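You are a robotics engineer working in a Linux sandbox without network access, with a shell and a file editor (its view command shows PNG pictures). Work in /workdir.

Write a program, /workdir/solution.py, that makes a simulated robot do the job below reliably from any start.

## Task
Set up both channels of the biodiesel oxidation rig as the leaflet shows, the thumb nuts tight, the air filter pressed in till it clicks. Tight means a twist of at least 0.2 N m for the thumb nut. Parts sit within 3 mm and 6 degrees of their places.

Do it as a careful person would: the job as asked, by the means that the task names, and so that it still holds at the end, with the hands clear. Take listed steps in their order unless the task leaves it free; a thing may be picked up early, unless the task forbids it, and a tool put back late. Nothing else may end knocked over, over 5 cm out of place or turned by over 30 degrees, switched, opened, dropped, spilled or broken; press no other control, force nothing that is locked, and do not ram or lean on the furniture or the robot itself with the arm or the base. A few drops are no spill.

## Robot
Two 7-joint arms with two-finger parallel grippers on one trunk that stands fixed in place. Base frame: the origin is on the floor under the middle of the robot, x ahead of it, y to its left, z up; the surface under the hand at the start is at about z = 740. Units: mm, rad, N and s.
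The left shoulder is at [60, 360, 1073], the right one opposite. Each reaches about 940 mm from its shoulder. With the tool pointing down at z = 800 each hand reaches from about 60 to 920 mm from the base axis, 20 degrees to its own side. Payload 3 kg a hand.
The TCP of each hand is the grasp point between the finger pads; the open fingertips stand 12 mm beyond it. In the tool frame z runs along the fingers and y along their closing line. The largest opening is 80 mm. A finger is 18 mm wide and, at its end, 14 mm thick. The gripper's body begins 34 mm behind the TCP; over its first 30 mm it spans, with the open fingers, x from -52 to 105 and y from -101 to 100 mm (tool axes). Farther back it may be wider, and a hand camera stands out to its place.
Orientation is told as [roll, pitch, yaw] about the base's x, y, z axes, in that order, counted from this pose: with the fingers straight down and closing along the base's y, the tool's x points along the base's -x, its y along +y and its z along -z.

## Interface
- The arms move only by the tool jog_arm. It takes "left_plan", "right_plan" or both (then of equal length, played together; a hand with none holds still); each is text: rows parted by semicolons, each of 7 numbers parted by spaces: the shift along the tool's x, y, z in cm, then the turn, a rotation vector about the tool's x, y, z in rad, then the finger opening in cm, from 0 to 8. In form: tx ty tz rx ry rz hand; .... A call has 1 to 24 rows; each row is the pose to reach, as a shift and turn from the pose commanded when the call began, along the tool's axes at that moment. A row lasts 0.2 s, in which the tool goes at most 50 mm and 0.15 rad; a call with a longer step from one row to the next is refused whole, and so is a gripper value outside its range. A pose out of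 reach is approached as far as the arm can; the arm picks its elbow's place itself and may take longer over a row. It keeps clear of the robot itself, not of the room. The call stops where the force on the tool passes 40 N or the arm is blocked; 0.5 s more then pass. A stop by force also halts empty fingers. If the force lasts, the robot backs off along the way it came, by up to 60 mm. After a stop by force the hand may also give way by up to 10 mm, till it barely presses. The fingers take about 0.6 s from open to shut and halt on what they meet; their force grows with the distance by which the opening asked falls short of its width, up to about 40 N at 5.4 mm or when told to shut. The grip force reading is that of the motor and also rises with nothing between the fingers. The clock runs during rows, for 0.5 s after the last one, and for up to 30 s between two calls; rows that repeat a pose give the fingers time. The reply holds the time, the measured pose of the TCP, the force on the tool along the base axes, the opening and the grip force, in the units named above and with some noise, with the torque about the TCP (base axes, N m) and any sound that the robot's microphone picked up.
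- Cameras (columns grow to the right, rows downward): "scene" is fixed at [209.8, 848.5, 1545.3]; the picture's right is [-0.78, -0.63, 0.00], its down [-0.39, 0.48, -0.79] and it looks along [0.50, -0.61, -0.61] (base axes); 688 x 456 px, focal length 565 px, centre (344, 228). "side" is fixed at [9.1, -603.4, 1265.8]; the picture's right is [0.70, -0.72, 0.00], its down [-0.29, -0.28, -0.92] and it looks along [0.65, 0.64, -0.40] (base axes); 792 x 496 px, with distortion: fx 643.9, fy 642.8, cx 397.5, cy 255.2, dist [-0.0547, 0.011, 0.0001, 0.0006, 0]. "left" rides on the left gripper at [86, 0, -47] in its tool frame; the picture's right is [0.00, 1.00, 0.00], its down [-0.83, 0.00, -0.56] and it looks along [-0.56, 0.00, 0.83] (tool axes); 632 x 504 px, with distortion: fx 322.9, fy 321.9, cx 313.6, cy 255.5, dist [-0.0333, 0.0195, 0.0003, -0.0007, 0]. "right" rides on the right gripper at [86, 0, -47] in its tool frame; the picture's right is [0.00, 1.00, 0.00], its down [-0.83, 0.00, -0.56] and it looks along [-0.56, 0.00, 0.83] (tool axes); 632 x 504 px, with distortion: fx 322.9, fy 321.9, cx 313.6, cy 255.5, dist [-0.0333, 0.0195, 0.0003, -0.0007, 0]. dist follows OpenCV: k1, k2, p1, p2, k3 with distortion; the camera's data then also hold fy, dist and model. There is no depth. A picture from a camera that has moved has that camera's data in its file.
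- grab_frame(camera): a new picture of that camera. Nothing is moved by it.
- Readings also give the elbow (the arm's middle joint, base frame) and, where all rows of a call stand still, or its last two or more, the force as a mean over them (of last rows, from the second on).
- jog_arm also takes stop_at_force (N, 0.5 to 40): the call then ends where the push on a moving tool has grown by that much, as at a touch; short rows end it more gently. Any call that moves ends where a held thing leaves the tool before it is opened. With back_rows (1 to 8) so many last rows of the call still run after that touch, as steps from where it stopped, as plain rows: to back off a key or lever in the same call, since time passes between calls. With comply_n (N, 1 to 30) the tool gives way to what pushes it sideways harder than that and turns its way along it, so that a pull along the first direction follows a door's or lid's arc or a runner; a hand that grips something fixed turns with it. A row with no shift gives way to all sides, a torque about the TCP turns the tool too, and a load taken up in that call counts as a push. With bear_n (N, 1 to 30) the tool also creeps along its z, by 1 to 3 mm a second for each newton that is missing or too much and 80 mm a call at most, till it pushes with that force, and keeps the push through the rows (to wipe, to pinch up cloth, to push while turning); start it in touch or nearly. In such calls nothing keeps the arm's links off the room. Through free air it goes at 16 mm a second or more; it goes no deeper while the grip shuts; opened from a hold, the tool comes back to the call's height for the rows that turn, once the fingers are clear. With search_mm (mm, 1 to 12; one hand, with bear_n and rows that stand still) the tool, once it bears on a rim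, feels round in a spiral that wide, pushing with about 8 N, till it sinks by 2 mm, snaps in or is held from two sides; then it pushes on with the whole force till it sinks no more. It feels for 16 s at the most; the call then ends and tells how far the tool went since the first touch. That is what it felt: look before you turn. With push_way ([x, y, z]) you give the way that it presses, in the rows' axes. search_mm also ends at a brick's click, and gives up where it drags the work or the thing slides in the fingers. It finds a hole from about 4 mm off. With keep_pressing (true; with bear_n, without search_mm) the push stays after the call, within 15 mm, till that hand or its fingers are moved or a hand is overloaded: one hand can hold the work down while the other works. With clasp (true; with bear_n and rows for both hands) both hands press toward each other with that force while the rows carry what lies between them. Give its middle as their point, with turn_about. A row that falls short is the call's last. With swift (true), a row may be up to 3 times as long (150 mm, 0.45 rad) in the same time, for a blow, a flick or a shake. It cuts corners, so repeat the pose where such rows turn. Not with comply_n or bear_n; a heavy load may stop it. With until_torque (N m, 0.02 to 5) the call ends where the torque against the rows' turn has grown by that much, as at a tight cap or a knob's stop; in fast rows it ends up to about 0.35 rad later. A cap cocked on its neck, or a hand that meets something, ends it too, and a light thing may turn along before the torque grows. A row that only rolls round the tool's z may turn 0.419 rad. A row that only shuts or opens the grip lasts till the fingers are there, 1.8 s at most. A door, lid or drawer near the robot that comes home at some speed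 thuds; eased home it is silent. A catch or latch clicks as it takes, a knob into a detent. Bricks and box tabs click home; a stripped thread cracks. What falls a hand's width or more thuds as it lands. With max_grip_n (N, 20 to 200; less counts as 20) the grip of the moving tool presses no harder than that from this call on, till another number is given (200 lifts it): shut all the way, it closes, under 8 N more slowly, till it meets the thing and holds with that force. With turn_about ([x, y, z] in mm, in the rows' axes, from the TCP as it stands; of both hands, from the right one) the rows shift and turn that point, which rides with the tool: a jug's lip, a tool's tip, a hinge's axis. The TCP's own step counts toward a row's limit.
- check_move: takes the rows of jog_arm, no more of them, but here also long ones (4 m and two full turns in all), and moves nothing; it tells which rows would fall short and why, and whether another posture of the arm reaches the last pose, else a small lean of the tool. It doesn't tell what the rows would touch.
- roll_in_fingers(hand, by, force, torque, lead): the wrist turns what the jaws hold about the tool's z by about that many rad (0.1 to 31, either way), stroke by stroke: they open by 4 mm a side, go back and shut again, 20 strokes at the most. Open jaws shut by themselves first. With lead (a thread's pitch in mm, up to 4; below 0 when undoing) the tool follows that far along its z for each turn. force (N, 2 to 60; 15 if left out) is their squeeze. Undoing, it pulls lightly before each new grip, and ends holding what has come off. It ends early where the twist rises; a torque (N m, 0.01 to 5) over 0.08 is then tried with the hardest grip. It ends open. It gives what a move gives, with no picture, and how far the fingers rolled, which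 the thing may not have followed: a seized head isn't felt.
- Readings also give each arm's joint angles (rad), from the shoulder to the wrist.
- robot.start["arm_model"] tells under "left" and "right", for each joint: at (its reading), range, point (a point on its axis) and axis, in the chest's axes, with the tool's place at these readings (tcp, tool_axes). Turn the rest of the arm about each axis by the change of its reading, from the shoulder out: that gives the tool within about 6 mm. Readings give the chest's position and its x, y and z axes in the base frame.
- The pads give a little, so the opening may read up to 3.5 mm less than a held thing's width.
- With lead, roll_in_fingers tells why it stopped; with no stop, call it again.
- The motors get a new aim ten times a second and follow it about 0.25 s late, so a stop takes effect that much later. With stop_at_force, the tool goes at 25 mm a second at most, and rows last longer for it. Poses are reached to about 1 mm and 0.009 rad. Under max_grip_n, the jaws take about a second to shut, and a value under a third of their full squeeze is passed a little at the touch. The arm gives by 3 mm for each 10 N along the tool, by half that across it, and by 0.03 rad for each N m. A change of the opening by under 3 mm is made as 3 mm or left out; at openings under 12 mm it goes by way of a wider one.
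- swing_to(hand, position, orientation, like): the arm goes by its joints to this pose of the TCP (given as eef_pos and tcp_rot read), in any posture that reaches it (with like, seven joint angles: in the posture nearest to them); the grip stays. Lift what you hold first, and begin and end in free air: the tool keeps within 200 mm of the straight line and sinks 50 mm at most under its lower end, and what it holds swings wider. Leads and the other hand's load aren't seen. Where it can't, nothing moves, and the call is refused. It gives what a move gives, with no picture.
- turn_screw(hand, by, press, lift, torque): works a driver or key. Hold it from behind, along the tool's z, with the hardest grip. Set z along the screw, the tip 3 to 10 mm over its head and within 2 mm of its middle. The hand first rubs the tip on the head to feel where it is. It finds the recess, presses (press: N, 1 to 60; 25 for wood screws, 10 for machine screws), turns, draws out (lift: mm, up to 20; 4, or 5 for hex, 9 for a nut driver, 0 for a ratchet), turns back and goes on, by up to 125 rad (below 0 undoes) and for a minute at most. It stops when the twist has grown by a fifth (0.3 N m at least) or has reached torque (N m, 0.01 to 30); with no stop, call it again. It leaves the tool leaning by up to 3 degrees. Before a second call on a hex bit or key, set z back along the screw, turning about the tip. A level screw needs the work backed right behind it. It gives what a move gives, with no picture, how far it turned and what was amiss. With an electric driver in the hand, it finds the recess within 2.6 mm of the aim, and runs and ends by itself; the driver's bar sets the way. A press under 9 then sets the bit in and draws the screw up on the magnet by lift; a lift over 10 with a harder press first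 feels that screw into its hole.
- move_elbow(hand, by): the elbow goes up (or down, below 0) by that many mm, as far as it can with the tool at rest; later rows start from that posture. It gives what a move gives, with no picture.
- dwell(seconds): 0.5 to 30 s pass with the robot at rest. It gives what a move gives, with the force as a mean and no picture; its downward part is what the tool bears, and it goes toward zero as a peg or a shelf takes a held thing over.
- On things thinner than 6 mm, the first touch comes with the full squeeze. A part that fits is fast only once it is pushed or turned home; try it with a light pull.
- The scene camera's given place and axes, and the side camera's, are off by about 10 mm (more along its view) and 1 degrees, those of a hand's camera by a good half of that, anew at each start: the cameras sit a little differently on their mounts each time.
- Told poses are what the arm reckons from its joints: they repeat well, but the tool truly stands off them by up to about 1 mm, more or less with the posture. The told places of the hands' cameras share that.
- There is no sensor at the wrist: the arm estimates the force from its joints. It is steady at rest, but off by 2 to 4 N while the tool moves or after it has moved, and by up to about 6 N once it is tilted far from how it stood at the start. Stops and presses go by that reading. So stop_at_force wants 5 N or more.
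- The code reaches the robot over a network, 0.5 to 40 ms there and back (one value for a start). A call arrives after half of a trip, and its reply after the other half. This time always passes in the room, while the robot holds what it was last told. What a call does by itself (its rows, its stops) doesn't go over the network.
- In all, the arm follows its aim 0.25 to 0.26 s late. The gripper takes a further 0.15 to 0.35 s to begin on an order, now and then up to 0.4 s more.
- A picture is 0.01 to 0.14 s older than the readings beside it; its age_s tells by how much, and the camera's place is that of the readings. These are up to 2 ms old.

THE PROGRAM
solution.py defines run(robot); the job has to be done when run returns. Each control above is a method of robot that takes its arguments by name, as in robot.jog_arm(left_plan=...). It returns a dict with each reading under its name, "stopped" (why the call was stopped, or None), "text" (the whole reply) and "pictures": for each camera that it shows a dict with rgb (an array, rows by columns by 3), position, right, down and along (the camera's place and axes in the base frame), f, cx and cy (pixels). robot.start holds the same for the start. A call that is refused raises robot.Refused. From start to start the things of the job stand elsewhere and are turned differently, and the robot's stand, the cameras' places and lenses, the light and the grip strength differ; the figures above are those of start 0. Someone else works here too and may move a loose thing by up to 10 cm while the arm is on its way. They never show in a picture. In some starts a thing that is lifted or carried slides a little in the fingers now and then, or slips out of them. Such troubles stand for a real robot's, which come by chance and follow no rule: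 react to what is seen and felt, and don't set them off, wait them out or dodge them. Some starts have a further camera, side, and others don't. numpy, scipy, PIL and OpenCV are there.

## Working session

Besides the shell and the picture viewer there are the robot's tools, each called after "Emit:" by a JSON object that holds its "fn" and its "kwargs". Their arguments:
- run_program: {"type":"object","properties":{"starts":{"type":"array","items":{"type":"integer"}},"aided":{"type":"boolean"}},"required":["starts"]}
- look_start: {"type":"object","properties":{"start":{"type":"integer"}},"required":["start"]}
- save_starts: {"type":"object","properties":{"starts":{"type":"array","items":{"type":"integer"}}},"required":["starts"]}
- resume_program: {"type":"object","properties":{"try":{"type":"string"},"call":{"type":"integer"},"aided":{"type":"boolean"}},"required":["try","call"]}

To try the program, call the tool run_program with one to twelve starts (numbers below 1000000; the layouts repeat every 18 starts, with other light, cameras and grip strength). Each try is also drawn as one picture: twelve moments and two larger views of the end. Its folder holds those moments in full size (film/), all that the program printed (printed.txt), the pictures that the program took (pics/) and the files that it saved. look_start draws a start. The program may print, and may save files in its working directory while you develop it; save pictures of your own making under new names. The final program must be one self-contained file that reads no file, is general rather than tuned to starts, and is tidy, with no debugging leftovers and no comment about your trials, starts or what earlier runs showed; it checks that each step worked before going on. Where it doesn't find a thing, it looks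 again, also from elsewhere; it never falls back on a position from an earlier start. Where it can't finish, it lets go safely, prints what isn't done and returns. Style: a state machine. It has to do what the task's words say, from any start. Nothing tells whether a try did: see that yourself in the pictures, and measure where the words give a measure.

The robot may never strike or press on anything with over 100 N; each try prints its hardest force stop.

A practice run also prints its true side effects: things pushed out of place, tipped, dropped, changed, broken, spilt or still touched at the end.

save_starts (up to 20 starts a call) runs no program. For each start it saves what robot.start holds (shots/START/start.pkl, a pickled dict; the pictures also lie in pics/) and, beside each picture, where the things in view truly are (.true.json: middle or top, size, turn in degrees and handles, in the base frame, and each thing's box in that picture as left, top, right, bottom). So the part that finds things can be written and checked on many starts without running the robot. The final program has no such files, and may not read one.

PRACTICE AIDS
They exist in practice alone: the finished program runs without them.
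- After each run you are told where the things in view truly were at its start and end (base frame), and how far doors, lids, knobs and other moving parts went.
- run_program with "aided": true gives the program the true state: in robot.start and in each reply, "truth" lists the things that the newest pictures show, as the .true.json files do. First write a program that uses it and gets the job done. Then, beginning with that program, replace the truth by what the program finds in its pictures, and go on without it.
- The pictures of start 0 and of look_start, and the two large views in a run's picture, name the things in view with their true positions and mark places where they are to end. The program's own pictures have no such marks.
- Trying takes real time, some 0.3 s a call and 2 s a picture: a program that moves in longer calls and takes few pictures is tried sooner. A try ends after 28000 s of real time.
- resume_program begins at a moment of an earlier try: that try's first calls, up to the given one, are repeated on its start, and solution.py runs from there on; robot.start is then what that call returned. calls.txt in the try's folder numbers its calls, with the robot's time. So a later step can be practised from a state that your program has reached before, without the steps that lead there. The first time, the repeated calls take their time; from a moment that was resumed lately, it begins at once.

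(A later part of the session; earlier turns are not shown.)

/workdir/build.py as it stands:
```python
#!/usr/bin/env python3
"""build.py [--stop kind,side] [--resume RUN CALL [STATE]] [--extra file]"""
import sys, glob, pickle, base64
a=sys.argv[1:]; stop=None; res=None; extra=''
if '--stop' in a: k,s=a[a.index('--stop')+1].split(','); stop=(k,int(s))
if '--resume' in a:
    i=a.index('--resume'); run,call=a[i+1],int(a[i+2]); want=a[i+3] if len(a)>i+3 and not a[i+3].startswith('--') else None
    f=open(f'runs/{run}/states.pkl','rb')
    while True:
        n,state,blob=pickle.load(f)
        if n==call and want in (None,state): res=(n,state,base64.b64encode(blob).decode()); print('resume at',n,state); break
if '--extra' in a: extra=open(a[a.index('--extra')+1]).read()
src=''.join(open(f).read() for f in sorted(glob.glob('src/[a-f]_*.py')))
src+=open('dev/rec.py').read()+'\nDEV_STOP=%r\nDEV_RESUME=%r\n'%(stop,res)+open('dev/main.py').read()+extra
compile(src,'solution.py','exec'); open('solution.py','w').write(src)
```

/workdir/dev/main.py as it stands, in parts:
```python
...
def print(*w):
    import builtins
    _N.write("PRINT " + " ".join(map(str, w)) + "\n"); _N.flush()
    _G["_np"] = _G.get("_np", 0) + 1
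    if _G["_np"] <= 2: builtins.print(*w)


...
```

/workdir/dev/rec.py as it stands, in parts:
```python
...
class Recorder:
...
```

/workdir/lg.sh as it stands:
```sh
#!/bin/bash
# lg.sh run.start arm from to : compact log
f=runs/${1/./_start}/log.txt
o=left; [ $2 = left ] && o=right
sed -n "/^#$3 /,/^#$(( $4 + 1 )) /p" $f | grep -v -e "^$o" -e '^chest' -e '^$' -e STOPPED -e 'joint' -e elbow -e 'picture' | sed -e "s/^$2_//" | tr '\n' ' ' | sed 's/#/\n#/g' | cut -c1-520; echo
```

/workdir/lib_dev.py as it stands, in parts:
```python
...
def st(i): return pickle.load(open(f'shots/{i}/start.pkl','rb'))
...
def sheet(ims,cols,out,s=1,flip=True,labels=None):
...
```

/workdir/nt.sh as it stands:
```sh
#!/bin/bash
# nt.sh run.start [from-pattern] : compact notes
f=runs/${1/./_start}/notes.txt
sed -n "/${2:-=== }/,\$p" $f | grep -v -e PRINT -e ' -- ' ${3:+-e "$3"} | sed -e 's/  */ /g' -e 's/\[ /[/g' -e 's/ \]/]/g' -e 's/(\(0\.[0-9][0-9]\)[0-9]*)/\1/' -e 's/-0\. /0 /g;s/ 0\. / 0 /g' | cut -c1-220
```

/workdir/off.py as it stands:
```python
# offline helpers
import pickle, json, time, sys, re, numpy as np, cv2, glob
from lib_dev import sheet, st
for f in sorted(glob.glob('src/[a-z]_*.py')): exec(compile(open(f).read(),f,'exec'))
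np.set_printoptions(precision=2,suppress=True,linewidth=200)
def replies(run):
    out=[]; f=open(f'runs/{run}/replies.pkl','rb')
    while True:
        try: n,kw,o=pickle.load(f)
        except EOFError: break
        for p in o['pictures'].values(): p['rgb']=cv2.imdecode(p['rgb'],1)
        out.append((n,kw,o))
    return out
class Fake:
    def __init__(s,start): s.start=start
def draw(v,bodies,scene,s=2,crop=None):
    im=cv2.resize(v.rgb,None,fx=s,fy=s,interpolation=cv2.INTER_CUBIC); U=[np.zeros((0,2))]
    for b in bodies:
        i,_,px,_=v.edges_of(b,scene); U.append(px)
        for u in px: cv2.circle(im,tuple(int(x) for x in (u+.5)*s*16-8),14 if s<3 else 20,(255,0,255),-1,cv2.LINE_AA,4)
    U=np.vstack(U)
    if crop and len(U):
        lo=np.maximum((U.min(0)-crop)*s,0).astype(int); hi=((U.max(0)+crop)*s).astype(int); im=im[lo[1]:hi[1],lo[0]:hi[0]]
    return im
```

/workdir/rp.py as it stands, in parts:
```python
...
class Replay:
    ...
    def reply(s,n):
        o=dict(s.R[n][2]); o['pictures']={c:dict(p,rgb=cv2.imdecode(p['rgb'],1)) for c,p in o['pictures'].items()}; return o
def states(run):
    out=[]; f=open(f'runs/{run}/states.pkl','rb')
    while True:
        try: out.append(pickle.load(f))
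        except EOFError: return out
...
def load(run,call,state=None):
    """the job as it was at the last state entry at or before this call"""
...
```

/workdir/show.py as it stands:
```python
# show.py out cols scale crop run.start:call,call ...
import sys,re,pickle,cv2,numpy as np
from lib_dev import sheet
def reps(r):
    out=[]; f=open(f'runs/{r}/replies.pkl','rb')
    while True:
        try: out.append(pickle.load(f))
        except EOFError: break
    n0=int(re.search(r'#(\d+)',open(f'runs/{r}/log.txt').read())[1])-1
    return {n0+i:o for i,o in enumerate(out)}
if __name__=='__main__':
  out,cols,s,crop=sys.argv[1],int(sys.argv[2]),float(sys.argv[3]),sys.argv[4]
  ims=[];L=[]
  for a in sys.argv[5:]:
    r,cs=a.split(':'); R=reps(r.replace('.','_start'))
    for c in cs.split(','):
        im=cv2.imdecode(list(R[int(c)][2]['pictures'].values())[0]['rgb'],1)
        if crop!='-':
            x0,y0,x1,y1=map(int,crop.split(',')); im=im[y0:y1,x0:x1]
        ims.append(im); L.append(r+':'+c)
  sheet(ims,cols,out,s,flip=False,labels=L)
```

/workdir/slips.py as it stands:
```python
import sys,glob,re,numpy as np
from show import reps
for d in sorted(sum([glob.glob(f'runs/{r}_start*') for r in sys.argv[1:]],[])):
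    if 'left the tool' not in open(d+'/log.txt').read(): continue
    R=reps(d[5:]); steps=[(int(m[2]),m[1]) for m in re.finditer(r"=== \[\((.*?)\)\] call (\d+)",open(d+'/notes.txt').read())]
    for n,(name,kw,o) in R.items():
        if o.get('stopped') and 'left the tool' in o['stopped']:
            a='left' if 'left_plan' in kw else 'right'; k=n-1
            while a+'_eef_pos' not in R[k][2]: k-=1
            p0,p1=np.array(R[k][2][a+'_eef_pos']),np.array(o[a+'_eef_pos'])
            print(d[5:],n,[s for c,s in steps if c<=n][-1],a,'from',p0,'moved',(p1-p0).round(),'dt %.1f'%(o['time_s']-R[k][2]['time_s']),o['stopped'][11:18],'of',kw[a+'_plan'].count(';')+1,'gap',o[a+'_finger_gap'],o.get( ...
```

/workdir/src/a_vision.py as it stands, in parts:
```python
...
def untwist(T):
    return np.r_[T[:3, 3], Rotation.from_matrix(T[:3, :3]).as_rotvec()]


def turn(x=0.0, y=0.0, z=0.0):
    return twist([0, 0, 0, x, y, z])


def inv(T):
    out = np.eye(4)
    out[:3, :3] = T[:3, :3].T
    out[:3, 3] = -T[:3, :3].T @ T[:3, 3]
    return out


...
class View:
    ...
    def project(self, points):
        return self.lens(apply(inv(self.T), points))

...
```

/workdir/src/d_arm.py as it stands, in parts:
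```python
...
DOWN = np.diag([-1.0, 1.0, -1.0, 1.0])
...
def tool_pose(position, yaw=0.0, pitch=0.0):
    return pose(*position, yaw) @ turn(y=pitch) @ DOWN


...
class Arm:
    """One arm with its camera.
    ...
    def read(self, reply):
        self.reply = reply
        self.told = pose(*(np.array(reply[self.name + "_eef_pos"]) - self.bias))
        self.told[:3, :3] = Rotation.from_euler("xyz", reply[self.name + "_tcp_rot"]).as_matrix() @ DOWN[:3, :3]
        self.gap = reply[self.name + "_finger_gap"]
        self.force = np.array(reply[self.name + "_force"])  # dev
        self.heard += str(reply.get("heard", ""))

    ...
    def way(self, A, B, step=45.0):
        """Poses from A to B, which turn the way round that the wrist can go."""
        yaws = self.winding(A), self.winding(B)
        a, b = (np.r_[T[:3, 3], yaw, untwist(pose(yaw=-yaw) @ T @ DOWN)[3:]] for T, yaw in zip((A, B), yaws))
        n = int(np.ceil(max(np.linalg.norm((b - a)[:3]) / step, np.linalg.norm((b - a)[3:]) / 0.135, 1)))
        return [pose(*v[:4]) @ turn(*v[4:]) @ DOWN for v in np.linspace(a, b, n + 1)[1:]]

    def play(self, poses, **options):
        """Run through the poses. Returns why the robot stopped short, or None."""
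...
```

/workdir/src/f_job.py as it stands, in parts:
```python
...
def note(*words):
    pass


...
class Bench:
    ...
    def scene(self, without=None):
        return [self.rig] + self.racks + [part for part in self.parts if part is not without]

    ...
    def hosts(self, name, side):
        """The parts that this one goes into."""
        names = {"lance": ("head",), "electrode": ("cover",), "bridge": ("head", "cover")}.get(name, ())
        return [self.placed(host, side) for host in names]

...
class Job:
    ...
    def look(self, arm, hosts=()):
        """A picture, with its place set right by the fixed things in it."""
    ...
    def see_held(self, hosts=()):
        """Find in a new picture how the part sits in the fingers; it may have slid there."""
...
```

View /workdir/v/a.png

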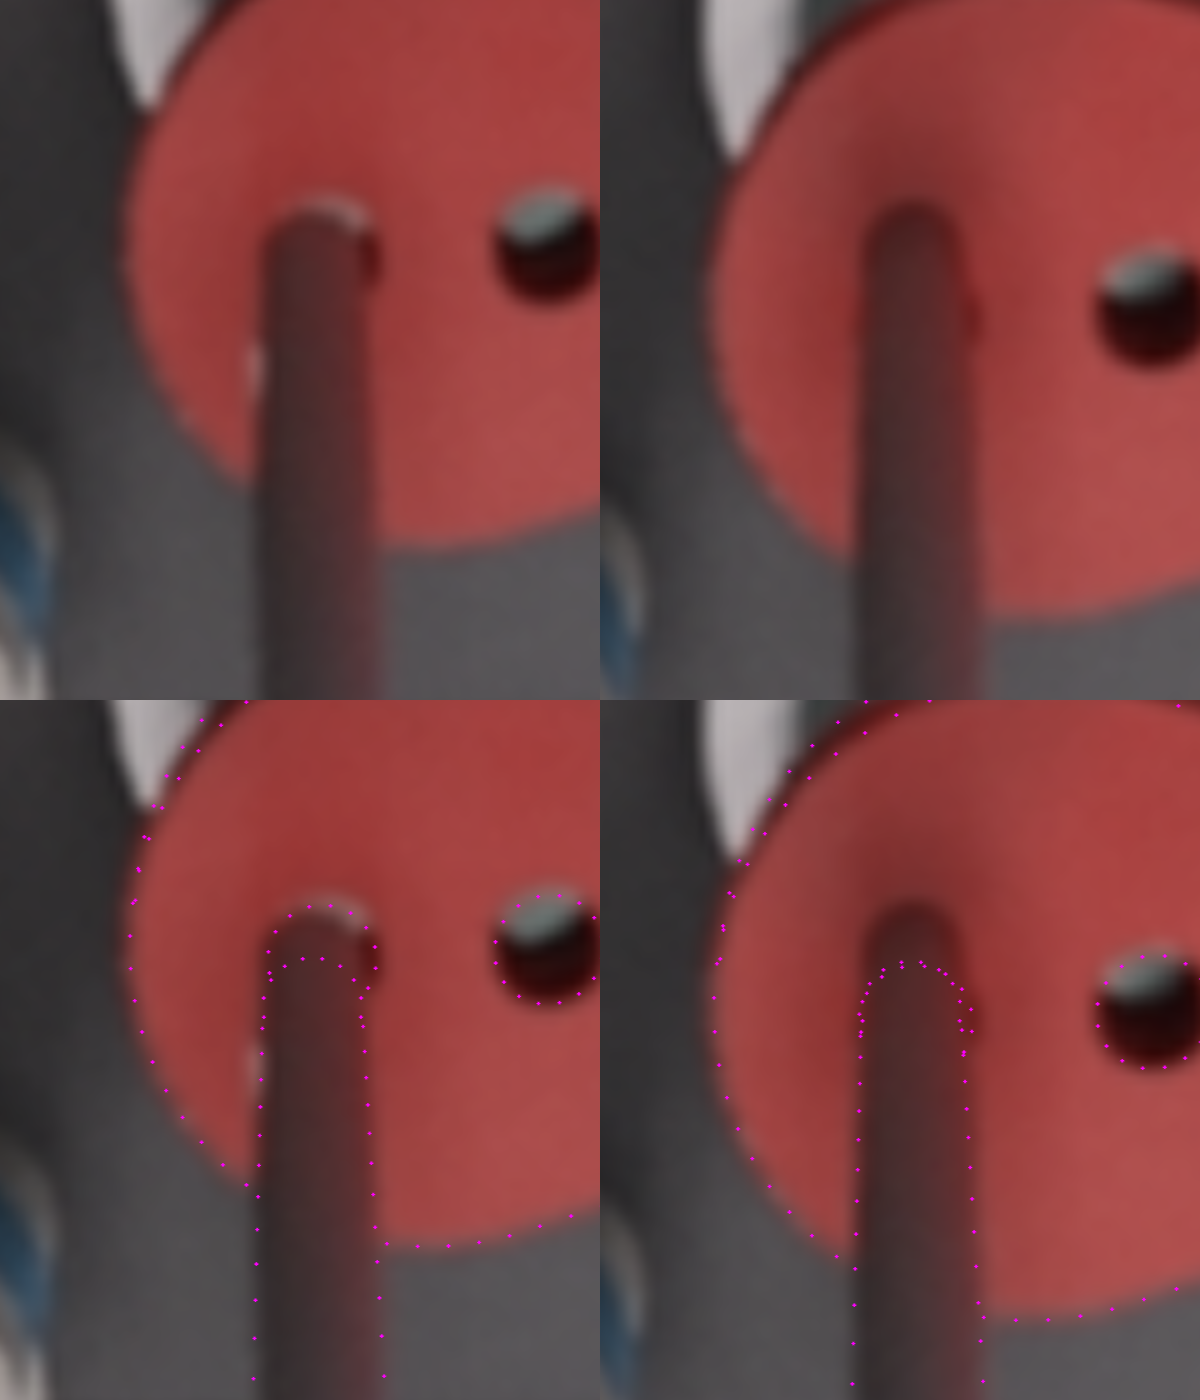

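```bash
cd /workdir && ./nt.sh 012.16 "=== ..'lance', -1" | head -40; grep -n BLOCKED runs/012_start16/notes.txt | cut -c1-250 | head -4; cat runs/012_start16/printed.txt | head; python3 slips.py 009 010 011 012
```

```text
440: 334 BLOCKED  stopped in row 14 (right hand): the force on the tool passed its limit at 40 N (the readings are from after the stop); the commanded pose is now the measured one
503: 410 BLOCKED  stopped in row 14 (right hand): the force on the tool passed its limit at 40 N (the readings are from after the stop); the commanded pose is now the measured one
569: 486 BLOCKED  stopped in row 14 (right hand): the force on the tool passed its limit at 40 N (the readings are from after the stop); the commanded pose is now the measured one
631: 562 BLOCKED  stopped in row 14 (right hand): the force on the tool passed its limit at 40 N (the readings are from after the stop); the commanded pose is now the measured one
Not done: the air lance of channel A
Not done: the electrode of channel A
010_start5 109 'tube', 1 left from [774.9 408.  857.5] moved [ 1.  0. 99.] dt 1.4 row 4 ( of 21 gap 0.0 None
010_start6 69 'sleeve', -1 right from [ 658.4 -181.4  800.1] moved [  0.   0. 102.] dt 1.6 row 4 ( of 17 gap 0.0 None
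012_start10 156 'cover', -1 right from [ 589.  -206.6  756.3] moved [ -1.  -0. 166.] dt 2.1 row 6 ( of 15 gap 0.0 None
012_start16 170 'cover', 1 left from [601.1 316.9 755.9] moved [  0.  -0. 137.] dt 1.9 row 5 ( of 15 gap 0.0 None
012_start2 139 'cup', -1 right from [ 673.6 -237.   803.2] moved [  0.  -0. 120.] dt 1.6 row 4 ( of 17 gap 0.0 None
```

```bash
cd /workdir && cat > ins.py <<'E'
import sys,glob,re
for d in sorted(sum([glob.glob(f'runs/{r}_start*') for r in sys.argv[1].split(',')],[])):
    cur=None; out={}
    for l in open(d+'/notes.txt'):
        m=re.match(r"=== \[\('(\w+)', (-?\d)\)\]",l)
        if m: cur=m[1]+m[2]; continue
        if cur and any(cur.startswith(k) for k in sys.argv[2].split(',')):
            m=re.match(r"\s*(\d+) (lowered \w+|searched) \[(.*?)\]",l)
            if m:
                v=[float(x) for x in m[3].split()]
                out.setdefault(cur,[]).append(("L%s:%.0f"%(m[1],v[2])) if m[2][0]=='l' else "S(%.1f,%.1f,%.0f)"%tuple(v))
    print(d[5:],{k:' '.join(v[:7]) for k,v in out.items() if len(v)>1},'clean:',sum(len(v)==1 for v in out.values()))
E
python3 ins.py 010,011,012 filter,probe,lance,electrode,bridge; python3 ins.py 010,011,012 sleeve,tube,cup,cover; grep -n "=== \|SETBACK" runs/012_start16/notes.txt | sed -n 18,26p; sed -n '/^ 24[0-9] /,/^ 262 /p' runs/012_start16/notes.txt | grep -v -e ' -- ' | cut -c1-200 | head -24
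```

```text
010_start0 {'lance-1': 'L260:13 S(1.5,-0.1,1) L263:2', 'lance1': 'L276:2 S(-1.3,0.6,1)'} clean: 2
010_start13 {} clean: 2
010_start5 {} clean: 2
010_start6 {} clean: 2
011_start13 {'lance1': 'L231:13 S(1.9,0.9,1) L234:1'} clean: 6
011_start14 {'lance1': 'L245:13 S(1.4,0.2,1) L248:2'} clean: 6
011_start5 {} clean: 7
011_start6 {} clean: 7
012_start1 {} clean: 7
012_start10 {} clean: 2
012_start11 {} clean: 0
012_start12 {'bridge1': 'L299:12 S(-0.4,-0.2,-1) L302:-1', 'bridge-1': 'L318:12 S(-1.9,-0.7,-0) L321:-0'} clean: 5
012_start16 {'lance1': 'L252:106 S(1.3,2.1,100) L255:5 S(-8.7,3.7,-13) L257:-13'} clean: 2
012_start17 {'lance1': 'L246:13 S(1.2,-0.7,1) L249:2', 'bridge1': 'L290:12 S(-1.0,-1.4,0) L293:-0', 'bridge-1': 'L309:12 S(-0.5,0.5,1) L312:1'} clean: 4
012_start2 {} clean: 2
012_start7 {} clean: 7
010_start0 {'tube-1': 'L99:54 S(-1.2,2.6,-0) L102:0', 'tube1': 'L115:52 S(0.4,1.2,-2) L118:-1'} clean: 6
010_start13 {'tube1': 'L112:3 S(-2.3,1.5,2)'} clean: 3
010_start5 {} clean: 3
010_start6 {} clean: 0
011_start13 {'cover1': 'L168:4 S(0.2,0.1,0) L171:0'} clean: 7
011_start14 {'cover1': 'L167:4 S(-0.8,0.3,-0) L170:-0'} clean: 7
011_start5 {} clean: 8
011_start6 {} clean: 8
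012_start1 {'cover-1': 'L192:4 S(0.9,-1.1,3)', 'cover1': 'L208:4 S(-1.8,0.5,-0) L211:-0'} clean: 6
012_start10 {'sleeve-1': 'L73:43 S(0.3,-0.2,-0) L76:0'} clean: 5
012_start11 {} clean: 0
012_start12 {'cover-1': 'L155:3 S(1.1,-0.3,-0) L158:-0', 'cover1': 'L172:4 S(-1.6,1.1,-0) L175:-1'} clean: 6
012_start16 {'cover-1': 'L156:3 S(-1.0,-0.6,-0) L159:-1'} clean: 7
012_start17 {'sleeve-1': 'L73:44 S(-0.3,-0.1,0) L76:1', 'cover-1': 'L158:4 S(0.2,-0.7,0) L161:0'} clean: 6
012_start2 {} clean: 5
012_start7 {'cover-1': 'L156:4 S(-0.2,0.1,-0) L159:-0'} clean: 7
327:=== [('nut', -1)] call 228 t=389
348:=== [('lance', 1)] call 242 t=414
378: 260 SETBACK 1 search
441: 334 SETBACK 2 back_off
504: 410 SETBACK 3 back_off
570: 486 SETBACK 4 back_off
632: 562 SETBACK 5 back_off
696: 638 SETBACK 6 back_off
758: 714 SETBACK 7 back_off
 242 look [-0.11  0.09  0.07 -0.36 -0.54  0.29] [0.78 1.   0.45] [333.  21.  33.]
 242 check 0.98 84.00 [ 0.21 -0.07 -0.01 -0.84  2.98 -9.84]
=== [('lance', 1)] call 242 t=414
 242 plan left False 9.89 [778.81 301.06 887.44] 0.00 [750.02  85.9  918.44] -0.01 0.00
 244 look [-0.18  0.35  0.36 -0.78 -0.35 -0.59] [0.56 0.87 0.  ] [127. 125.   0.]
 244 located 0.93 [ 1.55 -0.02 -0.    0.41 -1.95  5.65]
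 246 down None [-0.32 -0.02 -0.26  0.   -0.   -0.  ]
 247 gap 11.30 [-1.  -1.4  1. ]
 248 look [-0.18  0.23  0.3  -0.41 -0.33 -0.46] [0.69 0.85 0.  ] [ 52. 125.   0.]
 248 gripped [0.84] [86.] [-0.34  0.11 -0.   -1.6  -1.91  3.52] [0.77 0.42 0.46]
 250 look [-0.16  0.24  0.03 -0.84 -0.72  0.36] [0.78 0.97 0.33 0.93] [315.  66.  36. 113.] [-0.1 -0.1  0.   0.  -0.   0. ]
 250 in hand 0.81 0.80 [ 0.03 -0.01  0.05 -0.12 -0.28 -0.93] [  0.01  -0.     0.98  -0.35 -22.98  -0.53] 
 251 hover [ -0.22  -0.11 108.64]
 252 lowered True [  0.29   0.57 105.74] [-1.2  0.3 -0.2]
 253 look [-0.22  0.16 -0.01 -0.56 -0.78  0.4 ] [0.79 0.91 0.29] [321.  61.  34.]
 253 in hand 0.81 0.75 [-0.01 -0.01 -0.08  0.5   2.37  0.  ] [-0.05 -0.01  0.22 -0.54 25.4  -2.35] 
 254 searched [ 1.28  2.11 99.61] [-0.2 -1.2  6.9] None
 255 lowered True [1.54 3.67 4.99] [-1.1 -0.4 -0.6]
 256 look [-0.37  0.16  0.1  -0.44 -0.54  0.2 ] [0.81 0.83 0.25] [307.   6.   4.]
 256 in hand 0.31 0.40 [-0.05 -0.02 -0.34  0.15  0.74  0.08] [-0.1  -0.03 -3.66  0.6   2.54  0.1 ] 
 257 searched [ -8.7    3.73 -12.85] [-2.1 -0.3  1.3] stopped in row 2 (left hand): it sank and bears again, or is held from two sides; the commanded pose is now the measured one
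 257 lowered False [ -8.7    3.73 -12.85] [-2.1 -0.3  1.3]
 260 look [-0.25  0.33  0.2  -0.83 -0.41  0.2 ] [0.77 0.94 0.14] [339.  20.  21.]
 260 check 0.20 83.00 [ 0.22 -0.01  0.08  0.62  4.14 -2.17]
```

```bash
cd /workdir && cat > o11.py <<'E'
import rp,sys
from rp import *
kind=sys.argv[1]; ims=[];L=[]
for run in sys.argv[2:]:
    S=states(run.replace('.','_start'))
    for n,name,_ in S:
        if name!='align': continue
        job=load(run,n,'align')
        if job.todo[0][0]!=kind: continue
        V=[]; look=job.look
        job.look=lambda *a:(V.append(look(*a)),V[-1])[1]
        job.see_held(job.bench.hosts(*job.todo[0])); v=V[0]; p=job.part
        c=v.project(p.T[:3,3]); s=6
        x0,y0=int(c[0]-18),int(c[1]-22)
        im=draw(v,[p],job.bench.scene(),s)[y0*s:(y0+44)*s,x0*s:(x0+36)*s]
        ims.append(im);L.append('%s:%d %d'%(run[1:],n,job.todo[0][1])); print(L[-1],untwist(job.held@DOWN)*[1,1,1,1e3,1e3,1e3])
sheet(ims,6,'v/a.png',1,labels=L)
E
python3 o11.py lance 011.5 011.6 011.13 011.14 012.1 012.7 012.12 012.16 012.17; grep -h -A8 "=== \[('lance" runs/01[12]*/notes.txt | grep -e located -e gripped | cut -c1-120 | head -24
```

```text
11.5:220 -1 [ 26.63  -0.28 142.93   7.36   9.34  13.8 ]
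11.5:233 1 [ 24.85  -0.19 141.72   6.24  -3.2   18.13]
11.6:227 -1 [ 25.86   0.53 142.78  -3.12   7.71   7.84]
11.6:240 1 [ 25.09   0.2  142.92  -1.39  -1.47 -10.04]
11.13:215 -1 [ 26.56   0.69 142.52  -3.09   5.74  10.48]
11.13:228 1 [ 27.37   1.31 142.18  -6.8    8.74  -7.95]
11.14:229 -1 [ 26.35   0.18 141.71   3.27   9.98  -4.28]
11.14:242 1 [ 25.7    0.02 142.38   4.69   2.89  -4.59]
12.1:264 -1 [ 25.75  -0.76 142.     6.86   7.93  -3.42]
12.1:280 1 [ 25.6   -0.82 142.84   9.37   0.45  15.17]
12.7:230 -1 [ 26.66  -0.04 142.64   8.01   9.02  30.31]
12.7:243 1 [ 24.7    0.58 142.22   3.55  -1.82  16.37]
12.12:240 -1 [ 24.92   0.08 142.46   2.8    4.51  17.57]
12.12:254 1 [ 25.97   0.51 142.52  -0.78   4.36 -10.35]
12.16:236 -1 [ 25.29   0.75 143.4   -3.31  -0.29  -9.11]
12.16:249 1 [ 25.66   0.69 143.05  -2.72  -1.04  -4.16]
12.17:227 -1 [ 25.63   0.48 142.36   1.02   4.24  -4.69]
12.17:243 1 [ 26.11   0.73 142.44  -0.04   1.87  -1.43]
 223 located 0.94 [ 0.58 -0.51 -0.02 -1.31  2.82 -2.96]
 237 located 0.95 [ 0.4  -0.54 -0.02 -3.01  6.16 -1.69]
 228 located 0.87 [ 0.31 -0.47 -0.01 -2.4   2.47 13.69]
 235 located 0.88 [ 1.18 -0.46 -0.01 -2.23  1.13 -4.44]
 275 located 0.93 [ 1.03 -0.51 -0.02 -1.6  -1.48 -7.48]
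 249 located 0.95 [ 1.08 -0.5   0.   -0.68  0.45  2.83]
 244 located 0.93 [ 1.55 -0.02 -0.    0.41 -1.95  5.65]
 238 located 0.94 [ 0.27 -0.26 -0.01 -0.41  6.76 -4.83]
 238 located 0.91 [ 0.93 -0.03 -0.02 -3.24 -0.66 -0.71]
```

View /workdir/v/a.png

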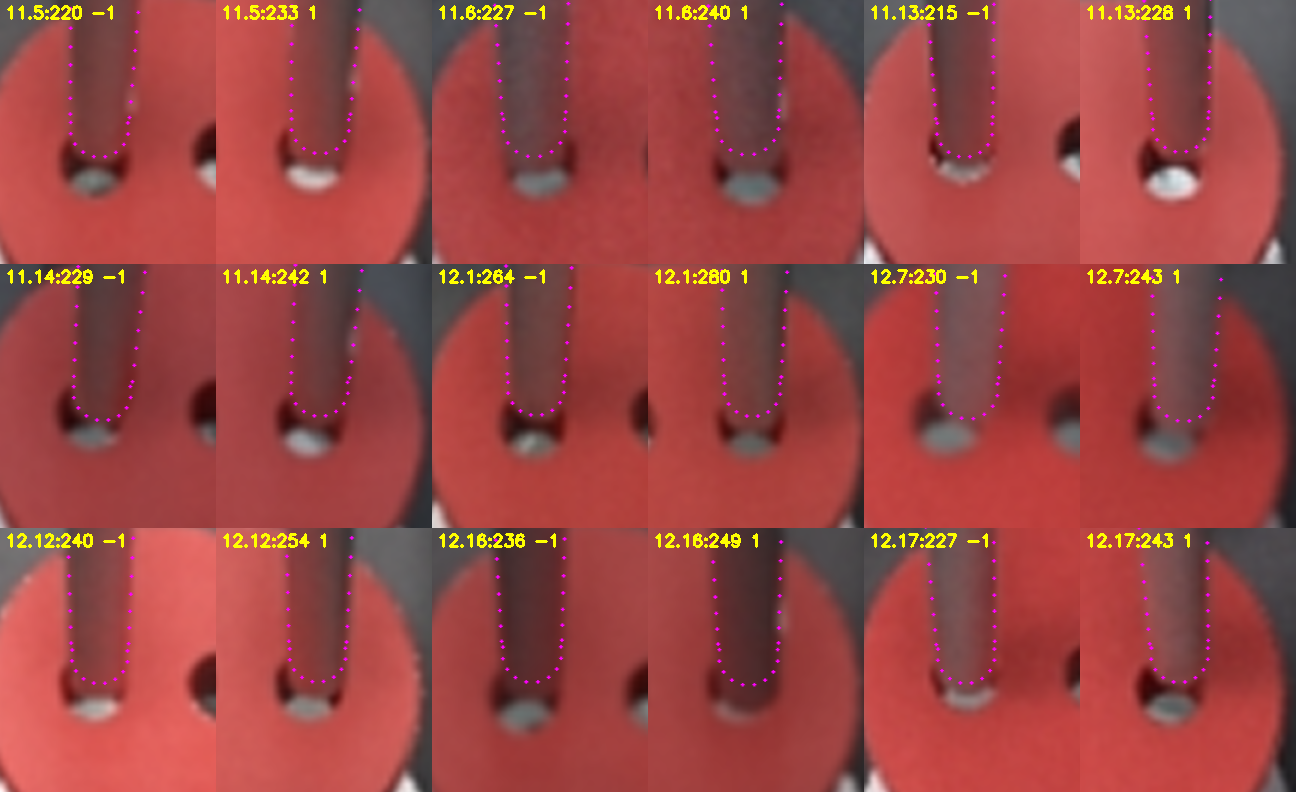

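```bash
cd /workdir && sed -n '/^ 32[0-9] /,/^ 335 /p' runs/012_start16/notes.txt | grep search | cut -c1-200 | tail -4; ./lg.sh 012.16 right 331 335; grep -A22 '^#334 ' runs/012_start16/log.txt | grep -e right_j -e elbow; cat lib_dev.py | head -40
```

```text
 327 search ['lance'] [ 743.05 -324.2   759.94] 1.30
 329 search ['lance'] [ 603.05 -323.72  759.94] 1.30
 332 search ['lance'] [744.6  125.79 759.94] -1.30
 335 -- search

#331 jog_arm {'left_plan': '16 rows .. -28.67984 -23.09605 14.03293 -0.00107 0.00039 1.63066 1.70000'} time_s: 572.2 eef_pos: [461.6, -401.3, 1043.1] tcp_rot: [0.0, 0.002, 0.003] force: [0.4, 1.8, -1.9] wrist_torque: [-0.29, 0.03, -0.04] finger_gap: 42.9 grasp_force: 0.0 
#332 grab_frame {'camera': 'left'} taken 
#333 jog_arm {'left_plan': '16 rows .. 21.34462 -30.01681 -13.97913 0.00058 -0.00124 -1.63026 1.70000'} time_s: 576.3 eef_pos: [461.5, -401.4, 1043.0] tcp_rot: [0.0, 0.002, 0.003] force: [-0.2, 2.1, -3.1] wrist_torque: [-0.35, -0.12, 0.01] finger_gap: 42.9 grasp_force: 0.1 
#334 jog_arm {'right_plan': '14 rows .. -25.48363 40.84314 13.98369 -0.00062 -0.00024 0.84327 4.30000'} time_s: 579.6 eef_pos: [716.6, 11.4, 934.9] tcp_rot: [0.009, -0.002, -0.845] force: [-2.6, 1.3, 2.5] wrist_torque: [-0.11, -0.43, 0.1] finger_gap: 42.9 grasp_force: 0.0 stops so far: 1, the hardest at 40 N stopped in row 14 (right hand): the force on the tool passed its limit at 40 N (the readings are from after the stop); the commanded pose is now the measured one 
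#335 jog_arm {'right_plan': '3 rows .. -0.00900 0.04050 -4.49981 0.00000 0.00000 -0.00000 4.30000'} time_s: 580.9 eef_pos: [716.6, 10.8, 979.2] tcp_rot: [0.007, -0.002, -0.843] force: [-1.8, -0.7, 0.0] wrist_torque: [0.04, -0.23, -0.01] finger_gap: 42.9 grasp_force: 0.0 stops so far: 1, the hardest at 40 N 
#336 jog_arm {'right_plan': '12 rows .. -13.99953 -46.38757 -6.71048 0.00761 0.00570 -0.84834 4.30000'} 

left_elbow: [23.1, 265.1, 1382.9]
right_joint angles: [0.374, 0.805, 0.209, 1.229, -0.168, 1.114, 1.436]
right_elbow: [317.9, -240.0, 1234.0]
import pickle, json, numpy as np, cv2
def st(i): return pickle.load(open(f'shots/{i}/start.pkl','rb'))
def ld(run,name): return pickle.load(open(f'runs/{run}/{name}.pkl','rb'))
def sheet(ims,cols,out,s=1,flip=True,labels=None):
    L=[]
    for i,im in enumerate(ims):
        im=np.ascontiguousarray(im[::-1,::-1,::-1] if flip else im[:,:,::-1])
        im=cv2.resize(im,None,fx=s,fy=s,interpolation=cv2.INTER_CUBIC if s>1 else cv2.INTER_AREA)
        if labels: cv2.putText(im,str(labels[i]),(5,18),0,0.55,(0,255,255),2)
        L.append(im)
    H=max(i.shape[0] for i in L); W=max(i.shape[1] for i in L)
    L=[cv2.copyMakeBorder(i,0,H-i.shape[0],0,W-i.shape[1],0) for i in L]
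    while len(L)%cols: L.append(np.zeros_like(L[0]))
    cv2.imwrite(out,np.vstack([np.hstack(L[r:r+cols]) for r in range(0,len(L),cols)]))
```

```bash
cd /workdir && python3 - <<'E'
from lib_dev import *
np.set_printoptions(precision=3,suppress=True,linewidth=200)
s=st(0)
for n in ('left','right'):
    for k,v in s['arm_model'][n].items(): print(n,k,np.array(v).tolist())
E
head -c 1500 shots/0/pics/*left.true.json 2>/dev/null || ls shots/0 shots/0/*
```

```text
left at [0.13474, -0.0007, 0.10978, 1.94517, 0.0, 1.19642, 0.24347]
left range [[-2.86234, 2.86234], [-1.72788, 1.72788], [-2.86234, 2.86234], [0.10472, 3.03687], [-2.86234, 2.86234], [-0.57596, 3.12414], [-3.64774, 2.07694]]
left point [[60.0, 360.0, 0.0], [60.0, 360.0, 0.0], [59.8, 360.0, 316.0], [139.8, 340.1, 316.1], [515.9, 246.3, 252.7], [515.9, 246.3, 252.7], [601.4, 225.0, 145.8]]
left axis [[0.0, 0.0, -1.0], [0.1343, 0.9909, 0.0], [0.0007, -0.0001, -1.0], [0.242, 0.9703, 0.0001], [-0.9033, 0.2253, 0.365], [0.242, 0.9703, 0.0], [-0.0007, 0.0002, 1.0]]
left slides [False, False, False, False, False, False, False]
left tcp [601.5, 224.9, 45.8]
left tool_axes [[-1.0, 0.0009, -0.0007], [0.0009, 1.0, -0.0002], [0.0007, -0.0002, -1.0]]
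right at [0.27018, -0.1768, 0.09285, 2.12302, 0.0178, 1.1945, 0.35483]
right range [[-2.86234, 2.86234], [-1.72788, 1.72788], [-2.86234, 2.86234], [0.10472, 3.03687], [-2.86234, 2.86234], [-0.57596, 3.12414], [-3.64774, 2.07694]]
right point [[60.0, -360.0, 0.0], [60.0, -360.0, 0.0], [6.5, -374.8, 311.1], [82.3, -345.9, 325.5], [445.1, -209.8, 261.2], [445.1, -209.8, 261.2], [527.7, -179.2, 154.2]]
right axis [[0.0, 0.0, 1.0], [-0.2668, 0.9637, 0.0], [-0.1694, -0.0469, 0.9844], [-0.3536, 0.9353, -0.0163], [0.8721, 0.3233, -0.3673], [-0.3475, 0.9377, 0.0002], [0.0, 0.0003, -1.0]]
right slides [False, False, False, False, False, False, False]
right tcp [527.7, -179.2, 54.2]
right tool_axes [[-1.0, -0.0001, 0.0], [-0.0001, 1.0, 0.0003], [0.0, 0.0003, -1.0]]
{"time_s": 0.0, "things": [{"name": "heat sleeve", "centre": [668.0, 232.0, 769.0], "size": [46.0, 46.0, 58.0], "yaw": -104.0, "tilt": 0, "foot_top_z": [740.0, 798.0], "box": [296, 152, 334, 200]}, {"name": "reaction tube", "centre": [775.0, 407.0, 806.0], "size": [32.0, 32.0, 120.0], "yaw": -90.0, "tilt": 0, "foot_top_z": [746.0, 866.0], "box": [423, 239, 468, 296]}, {"name": "measuring cup", "centre": [609.0, 402.0, 775.0], "size": [50.0, 50.0, 70.0], "yaw": -86.0, "tilt": 0, "foot_top_z": [740.0, 810.0], "box": [428, 101, 494, 160]}, {"name": "cup cover", "centre": [580.0, 318.0, 752.0], "size": [76.0, 54.0, 23.0], "yaw": -95.0, "tilt": 0, "foot_top_z": [740.0, 763.0], "box": [356, 73, 420, 124]}, {"name": "tube head", "centre": [568.0, 178.0, 747.0], "size": [63.0, 38.0, 15.0], "yaw": 124.0, "tilt": 0, "foot_top_z": [740.0, 755.0], "box": [244, 65, 292, 110]}, {"name": "air lance", "centre": [780.0, 300.0, 817.0], "size": [60.0, 12.0, 147.0], "yaw": 0.0, "tilt": 2, "foot_top_z": [742.0, 891.0], "box": [360, 233, 379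, 313]}, {"name": "electrode", "centre": [757.0, -160.0, 788.0], "size": [18.0, 18.0, 84.0], "yaw": -90.0, "tilt": 0, "foot_top_z": [746.0, 830.0], "box": [5, 233, 43, 262]}, {"name": "vapour bridge", "centre": [807.0, -190.0, 796.0], "size": [66.0, 12.0, 56.0], "yaw": -90.0, "tilt": 0, "foot_top_z": [768.0, 824.0], "box": [-3, 263, 56, 286]}, {"name": "heat sleeve", "centre": [686.0, -180.0, 769.0], "size": [46.0, 46.0, 58.0], "yaw": -109.0, "tilt": 0, "foot_t
```

```bash
cd /workdir && cat > dev/hand.py <<'E'

def run(robot):
    global _N, _R
    _R = Recorder(robot); _N = open("notes.txt", "w")
    arms = {1: Arm(_R, "left"), -1: Arm(_R, "right")}
    H = np.array([580, 0, 970.0])
    def tell(tag):
        for s, a in arms.items():
            a.read(arms[last].reply)
        note(tag, arms[last].reply["stopped"], *[(a.name[0], untwist(inv(a.aim) @ a.told) * [1, 1, 1, 1e3, 1e3, 1e3], np.array(a.reply[a.name + "_joint angles"]), np.array(a.reply[a.name + "_elbow"]), a.force) for a in arms.values() if a is arms[last]])
    def go(s, T, tag, **k):
        nonlocal last
        last = s; a = arms[s]
        poses = a.way(a.goal, T, k.pop("step", 45)) + [T]
        a.play(poses, **k); tell(tag)
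    def level(s, back, roll):
        return tool_pose(H + (0, s * back, 0), -s * np.pi / 2, -np.pi / 2) @ turn(z=roll)
    last = 1
    try:
        for s in (1, -1):
            go(s, tool_pose(H + (-40, s * 250, 60), -s * np.pi / 2), "gate")
            go(s, level(s, 120, 0), "level")
        for roll in (1.2, -1.2):
            for s in (1, -1): go(s, level(s, 120, roll), "roll %.1f" % roll)
        for s in (1, -1): go(s, level(s, 120, 0.785), "roll")
        arms[1].opening = 30; arms[-1].opening = 50
        go(1, level(1, 0, 0.785), "mid")
        for back in (70, 40, 20, 10, 2):
            go(-1, level(-1, back, 0.785), "back %d" % back, step=10)
            if back in (70, 20): arms[-1].look()
        go(-1, level(-1, 120, 0.785), "away")
        go(1, level(1, 0, 0), "mid0")
        go(-1, tool_pose(H + (-40, -250, 100), np.pi / 2), "gate")
        arms[-1].opening = 30
        for yaw in (np.pi / 2, 0):
            go(-1, tool_pose(H + (0, 0, 120), yaw), "over")
            for up in (70, 45, 30):
                go(-1, tool_pose(H + (0, 0, up), yaw), "up %d" % up, step=10)
                if up == 70: arms[-1].look()
            go(-1, tool_pose(H + (0, 0, 120), yaw), "over")
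    except Exception:
        _N.write(traceback.format_exc())
    _N.flush()
E
python3 build.py --extra dev/hand.py; python3 - <<'E'
import json,glob,collections
c=collections.Counter()
for f in glob.glob('/workdir/shots/*/pics/*left.true.json')+glob.glob('/workdir/shots/*/*left.true.json'):
    for t in json.load(open(f))['things']:
        if t['name']=='air lance': c[(tuple(t['centre']),t['tilt'],tuple(t['foot_top_z']))]+=1
print(c)
E
```

```text
Counter({((780.0, 300.0, 817.0), 2, (742.0, 891.0)): 18, ((780.0, 258.0, 817.0), 2, (742.0, 891.0)): 18})
```

Emit:
{"fn": "run_program", "kwargs": {"starts": [0]}}

```text
start 0: the program ran to its end; ended at 69 s after 33 calls; force stops 0; side effects: none; picture: runs/013_start0/film.png
truly, at the start (base frame, mm): heat sleeve middle [668.0, 232.0, 769.0], turned -104.0 degrees; reaction tube middle [775.0, 407.0, 806.0], turned -90.0 degrees; measuring cup middle [609.0, 402.0, 775.0], turned -86.0 degrees; cup cover middle [580.0, 318.0, 752.0], turned -95.0 degrees; tube head middle [568.0, 178.0, 747.0], turned 124.0 degrees; air lance middle [780.0, 300.0, 817.0], turned 0.0 degrees; electrode middle [757.0, -160.0, 788.0], turned -90.0 degrees; vapour bridge middle [807.0, -190.0, 796.0], turned -90.0 degrees; heat sleeve middle [686.0, -180.0, 769.0], turned -109.0 degrees; reaction tube middle [775.0, 347.0, 806.0], turned -90.0 degrees; measuring cup middle [596.0, -307.0, 775.0], turned -93.0 degrees; cup cover middle [591.0, -207.0, 752.0], turned 109.0 degrees; tube head middle [605.0, -97.0, 747.0], turned -49.0 degrees; air lance middle [780.0, 258.0, 817.0], turned 0.0 degrees; electrode middle [757.0, -210.0, 788.0], turned -90.0 degrees; vapour bridge middle [807.0, -290.0, 796.0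], turned -90.0 degrees
truly, at the end (base frame, mm): heat sleeve middle [668.0, 232.0, 769.0], turned -104.0 degrees; reaction tube middle [775.0, 407.0, 806.0], turned -90.0 degrees; measuring cup middle [609.0, 402.0, 775.0], turned -86.0 degrees; cup cover middle [580.0, 318.0, 752.0], turned -95.0 degrees; tube head middle [568.0, 178.0, 747.0], turned 124.0 degrees; air lance middle [780.0, 300.0, 817.0], turned 0.0 degrees; electrode middle [757.0, -160.0, 788.0], turned -90.0 degrees; vapour bridge middle [807.0, -190.0, 796.0], turned -90.0 degrees; heat sleeve middle [686.0, -180.0, 769.0], turned -109.0 degrees; reaction tube middle [775.0, 347.0, 806.0], turned -90.0 degrees; measuring cup middle [596.0, -307.0, 775.0], turned -93.0 degrees; cup cover middle [591.0, -207.0, 752.0], turned 109.0 degrees; tube head middle [605.0, -97.0, 747.0], turned -49.0 degrees; air lance middle [780.0, 258.0, 817.0], turned 0.0 degrees; electrode middle [757.0, -210.0, 788.0], turned -90.0 degrees; vapour bridge middle [807.0, -290.0, 796.0], turned -90.0 degrees
```

```bash
cd /workdir && cat runs/013_start0/notes.txt | sed -e 's/  */ /g' -e 's/\[ /[/g;s/ \]/]/g' -e 's/\.[0-9][0-9]\([] ]\)/&/g' | cut -c1-200
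```

```text
 1 gate None ('l', ([0.02, 0.44, 0.33, 0. , 2. , -1.8]), ([0.17, -0.12, 0.05, 2.32, 0.01, 0.94, -1.35]), ([104.1, 348. , 1395.9]), ([1.3, -1.7, -0.3]))
 2 level None ('l', ([-0.17, 0.14, -0.22, -1.61, 0.19, -0.08]), ([0.05, 0.42, 0.01, 2.17, 1.63, 1.53, -2.59]), ([263. , 347.9, 1329.2]), ([1.9, 0.7, -0.7]))
 3 gate None ('r', ([-0.15, 0.5 , 0.1 , 0. , 0. , -3.2]), ([0.31, -0.12, -0.08, 2.32, -0.01, 0.94, -1.34]), ([104. , -353.1, 1396.]), ([-0.2, -0.5, 0.3]))
 4 level None ('r', ([0.1 , -0.6 , -0.25, -1.39, 0.18, 0.1]), ([0.17, 0.42, -0.11, 2.17, 1.66, 1.57, -2.59]), ([263., -334., 1328.]), ([-0.3, 0.6, -4.]))
 5 roll 1.2 None ('l', ([0.61, 0.2 , -0.02, -2.35, 0.38, 2.8]), ([-1.19, 1.46, 1.38, 2.28, 0.34, 0.53, -3.21]), ([254.2, 622. , 1090.9]), ([4.8, -1.2, -2.2]))
 6 roll 1.2 None ('r', ([0.17, -0.15, -0.25, -1.76, -3.73, 0.79]), ([0.17, 0.42, -0.11, 2.18, 1.66, 1.57, -1.39]), ([261.9, -333.9, 1327.9]), ([0.2, 0.3, -1.7]))
 7 roll -1.2 None ('l', ([0.16, -0.03, 0.28, -1.23, -3.73, -5.8]), ([-1.03, 0.96, 1.23, 2.21, 1.04, 0.83, -1.24]), ([268., 557., 1230.]), ([2.2, 1.9, -0.7]))
 8 roll -1.2 None ('r', ([-0.76, -0.02, 0.45, -4.22, 1.49, -0.79]), ([1.11, 0.83, -1.14, 2.21, 2.1 , 2.11, -3.64]), ([240.9, -163.1, 1259.9]), ([0.2, 1.1, -1.6]))
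 9 roll None ('l', ([0.47, 0.43, -0.22, -0.66, -2.54, -1.21]), ([-1.16, 1.36, 1.37, 2.27, 0.53, 0.57, -2.92]), ([259. , 613.9, 1123.2]), ([2. , 0. , -1.9]))
 10 roll None ('r', ([-0.07, -0.07, -0.55, 1.8 , 0. , 1.8]), ([0.97, 0.68, -0.98, 2.2 , 1.97, 1.97, -1.72]), ([248.9, -206.1, 1289.9]), ([0.1, -0.2, -2.]))
 11 mid None ('l', ([-0.45, 0.07, -0.12, 0.29, -7.48, -1.23]), ([-0.87, 1.46, 1.41, 2.17, 0.6 , 0.35, -2.98]), ([325.9, 548. , 1096.]), ([2. , 0.7, -2.1]))
 12 back 70 None ('r', ([0.28, -0. , -0.05, 0.38, 1.41, -0.2]), ([1.03, 0.67, -0.94, 2.18, 2.04, 1.89, -1.7]), ([236. , -192.9, 1290.9]), ([-0.5, -0.3, -1.1]))
 14 back 40 None ('r', ([0.28, 0.28, -0.85, 0.38, 1.41, -0.2]), ([1.06, 0.66, -0.9 , 2.16, 2.08, 1.83, -1.68]), ([230. , -188.1, 1292.]), ([0.2, -1.1, -1.1]))
 15 back 20 None ('r', ([0.43, 0.42, -0.55, 0.38, 1.41, -0.2]), ([1.09, 0.67, -0.89, 2.15, 2.11, 1.8 , -1.67]), ([226. , -179.9, 1289.9]), ([0.2, -1.3, -0.3]))
 17 back 10 None ('r', ([0.64, 0.35, -0.15, 0.38, 1.41, -0.2]), ([1.1 , 0.66, -0.88, 2.13, 2.13, 1.78, -1.67]), ([223.9, -178.8, 1289.9]), ([-0.6, -1.8, -2.3]))
 18 back 2 None ('r', ([-0.21, 0.07, -0.45, 0.38, 1.41, -0.2]), ([1.1 , 0.67, -0.87, 2.12, 2.14, 1.77, -1.66]), ([223.1, -177. , 1289.]), ([-0.1, -1.3, -1.7]))
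 19 away None ('r', ([0.35, -0.21, -0.45, 0.38, 1.41, -0.2]), ([0.97, 0.68, -0.98, 2.2 , 1.97, 1.97, -1.72]), ([249. , -206.1, 1290.]), ([-0.7, 0.2, -0.7]))
 20 mid0 None ('l', ([-0.47, 0.04, 0.38, -1.8 , 3.12, -2.17]), ([-0.83, 1.31, 1.37, 2.14, 0.87, 0.43, -2.37]), ([327.9, 534.9, 1140.]), ([2.8, -0.2, -0.8]))
 21 gate None ('r', ([-0.05, 0.1 , -0.1 , -0. , 2. , 4.8]), ([1.78, 0.99, -1.88, 2.18, 0.93, 1.47, -2.02]), ([84.1, -98.9, 1268.]), ([0.3, -0.4, -1.4]))
 22 over None ('r', ([0.05, 0.8 , 0.5 , 0. , 2. , -0.2]), ([1.69, 1.03, -1.65, 1.62, 1.03, 1.61, -1.54]), ([111. , -84. , 1239.9]), ([0.1, -1.1, -0.9]))
 23 up 70 None ('r', ([-0.15, 0.3 , -0.3 , 0. , 0. , -0.2]), ([1.7 , 1.08, -1.59, 1.7 , 1.08, 1.53, -1.57]), ([105.8, -74. , 1224.1]), ([-0.2, -1.1, 0.7]))
 25 up 45 None ('r', ([0.25, 0.5 , 0.3 , 0. , 0. , -0.2]), ([1.7 , 1.09, -1.56, 1.73, 1.1 , 1.49, -1.58]), ([104.8, -70.1, 1217.]), ([-1.8, -0.5, 1.8]))
 26 up 30 None ('r', ([0.35, 0.6 , 0.1 , 0. , 0. , -0.2]), ([1.7 , 1.12, -1.54, 1.75, 1.13, 1.47, -1.59]), ([104.1, -66.9, 1210.]), ([-1.7, -0.1, 0.9]))
 27 over None ('r', ([0.45, -0.1 , 0.1 , 0. , 0. , -0.2]), ([1.68, 1.04, -1.65, 1.62, 1.03, 1.61, -1.54]), ([111. , -84.1, 1238.9]), ([-0.3, -1.2, -1.2]))
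 28 over None ('r', ([-0.3 , -0.25, 0.2 , -2. , -2. , 2.]), ([1.66, 1.19, -1.76, 1.61, 1.18, 1.73, -0.02]), ([116., -66., 1204.]), ([-0.7, -1.3, -3.]))
 29 up 70 None ('r', ([0.2 , -0.15, 0. , -2. , -2. , -0.]), ([1.68, 1.25, -1.71, 1.69, 1.23, 1.66, -0.04]), ([107.9, -56.8, 1184.1]), ([1.6, -1.2, -1.9]))
 31 up 45 None ('r', ([0.2 , -0.05, 0.5 , -2. , 0. , 0.]), ([1.69, 1.26, -1.67, 1.72, 1.25, 1.62, -0.05]), ([105.8, -54.2, 1175.9]), ([-0.7, 0.3, 0.8]))
 32 up 30 None ('r', ([0.2 , -0.15, 0. , -2. , -2. , -0.]), ([1.7 , 1.27, -1.65, 1.74, 1.26, 1.59, -0.06]), ([104. , -52. , 1172.1]), ([-1.4, 0.1, 0.1]))
 33 over None ('r', ([0.2 , -0.65, 0. , 0. , -2. , 0.]), ([1.66, 1.2 , -1.76, 1.61, 1.18, 1.73, -0.02]), ([116. , -65.8, 1204.1]), ([-0.6, -0.5, -1.7]))
```

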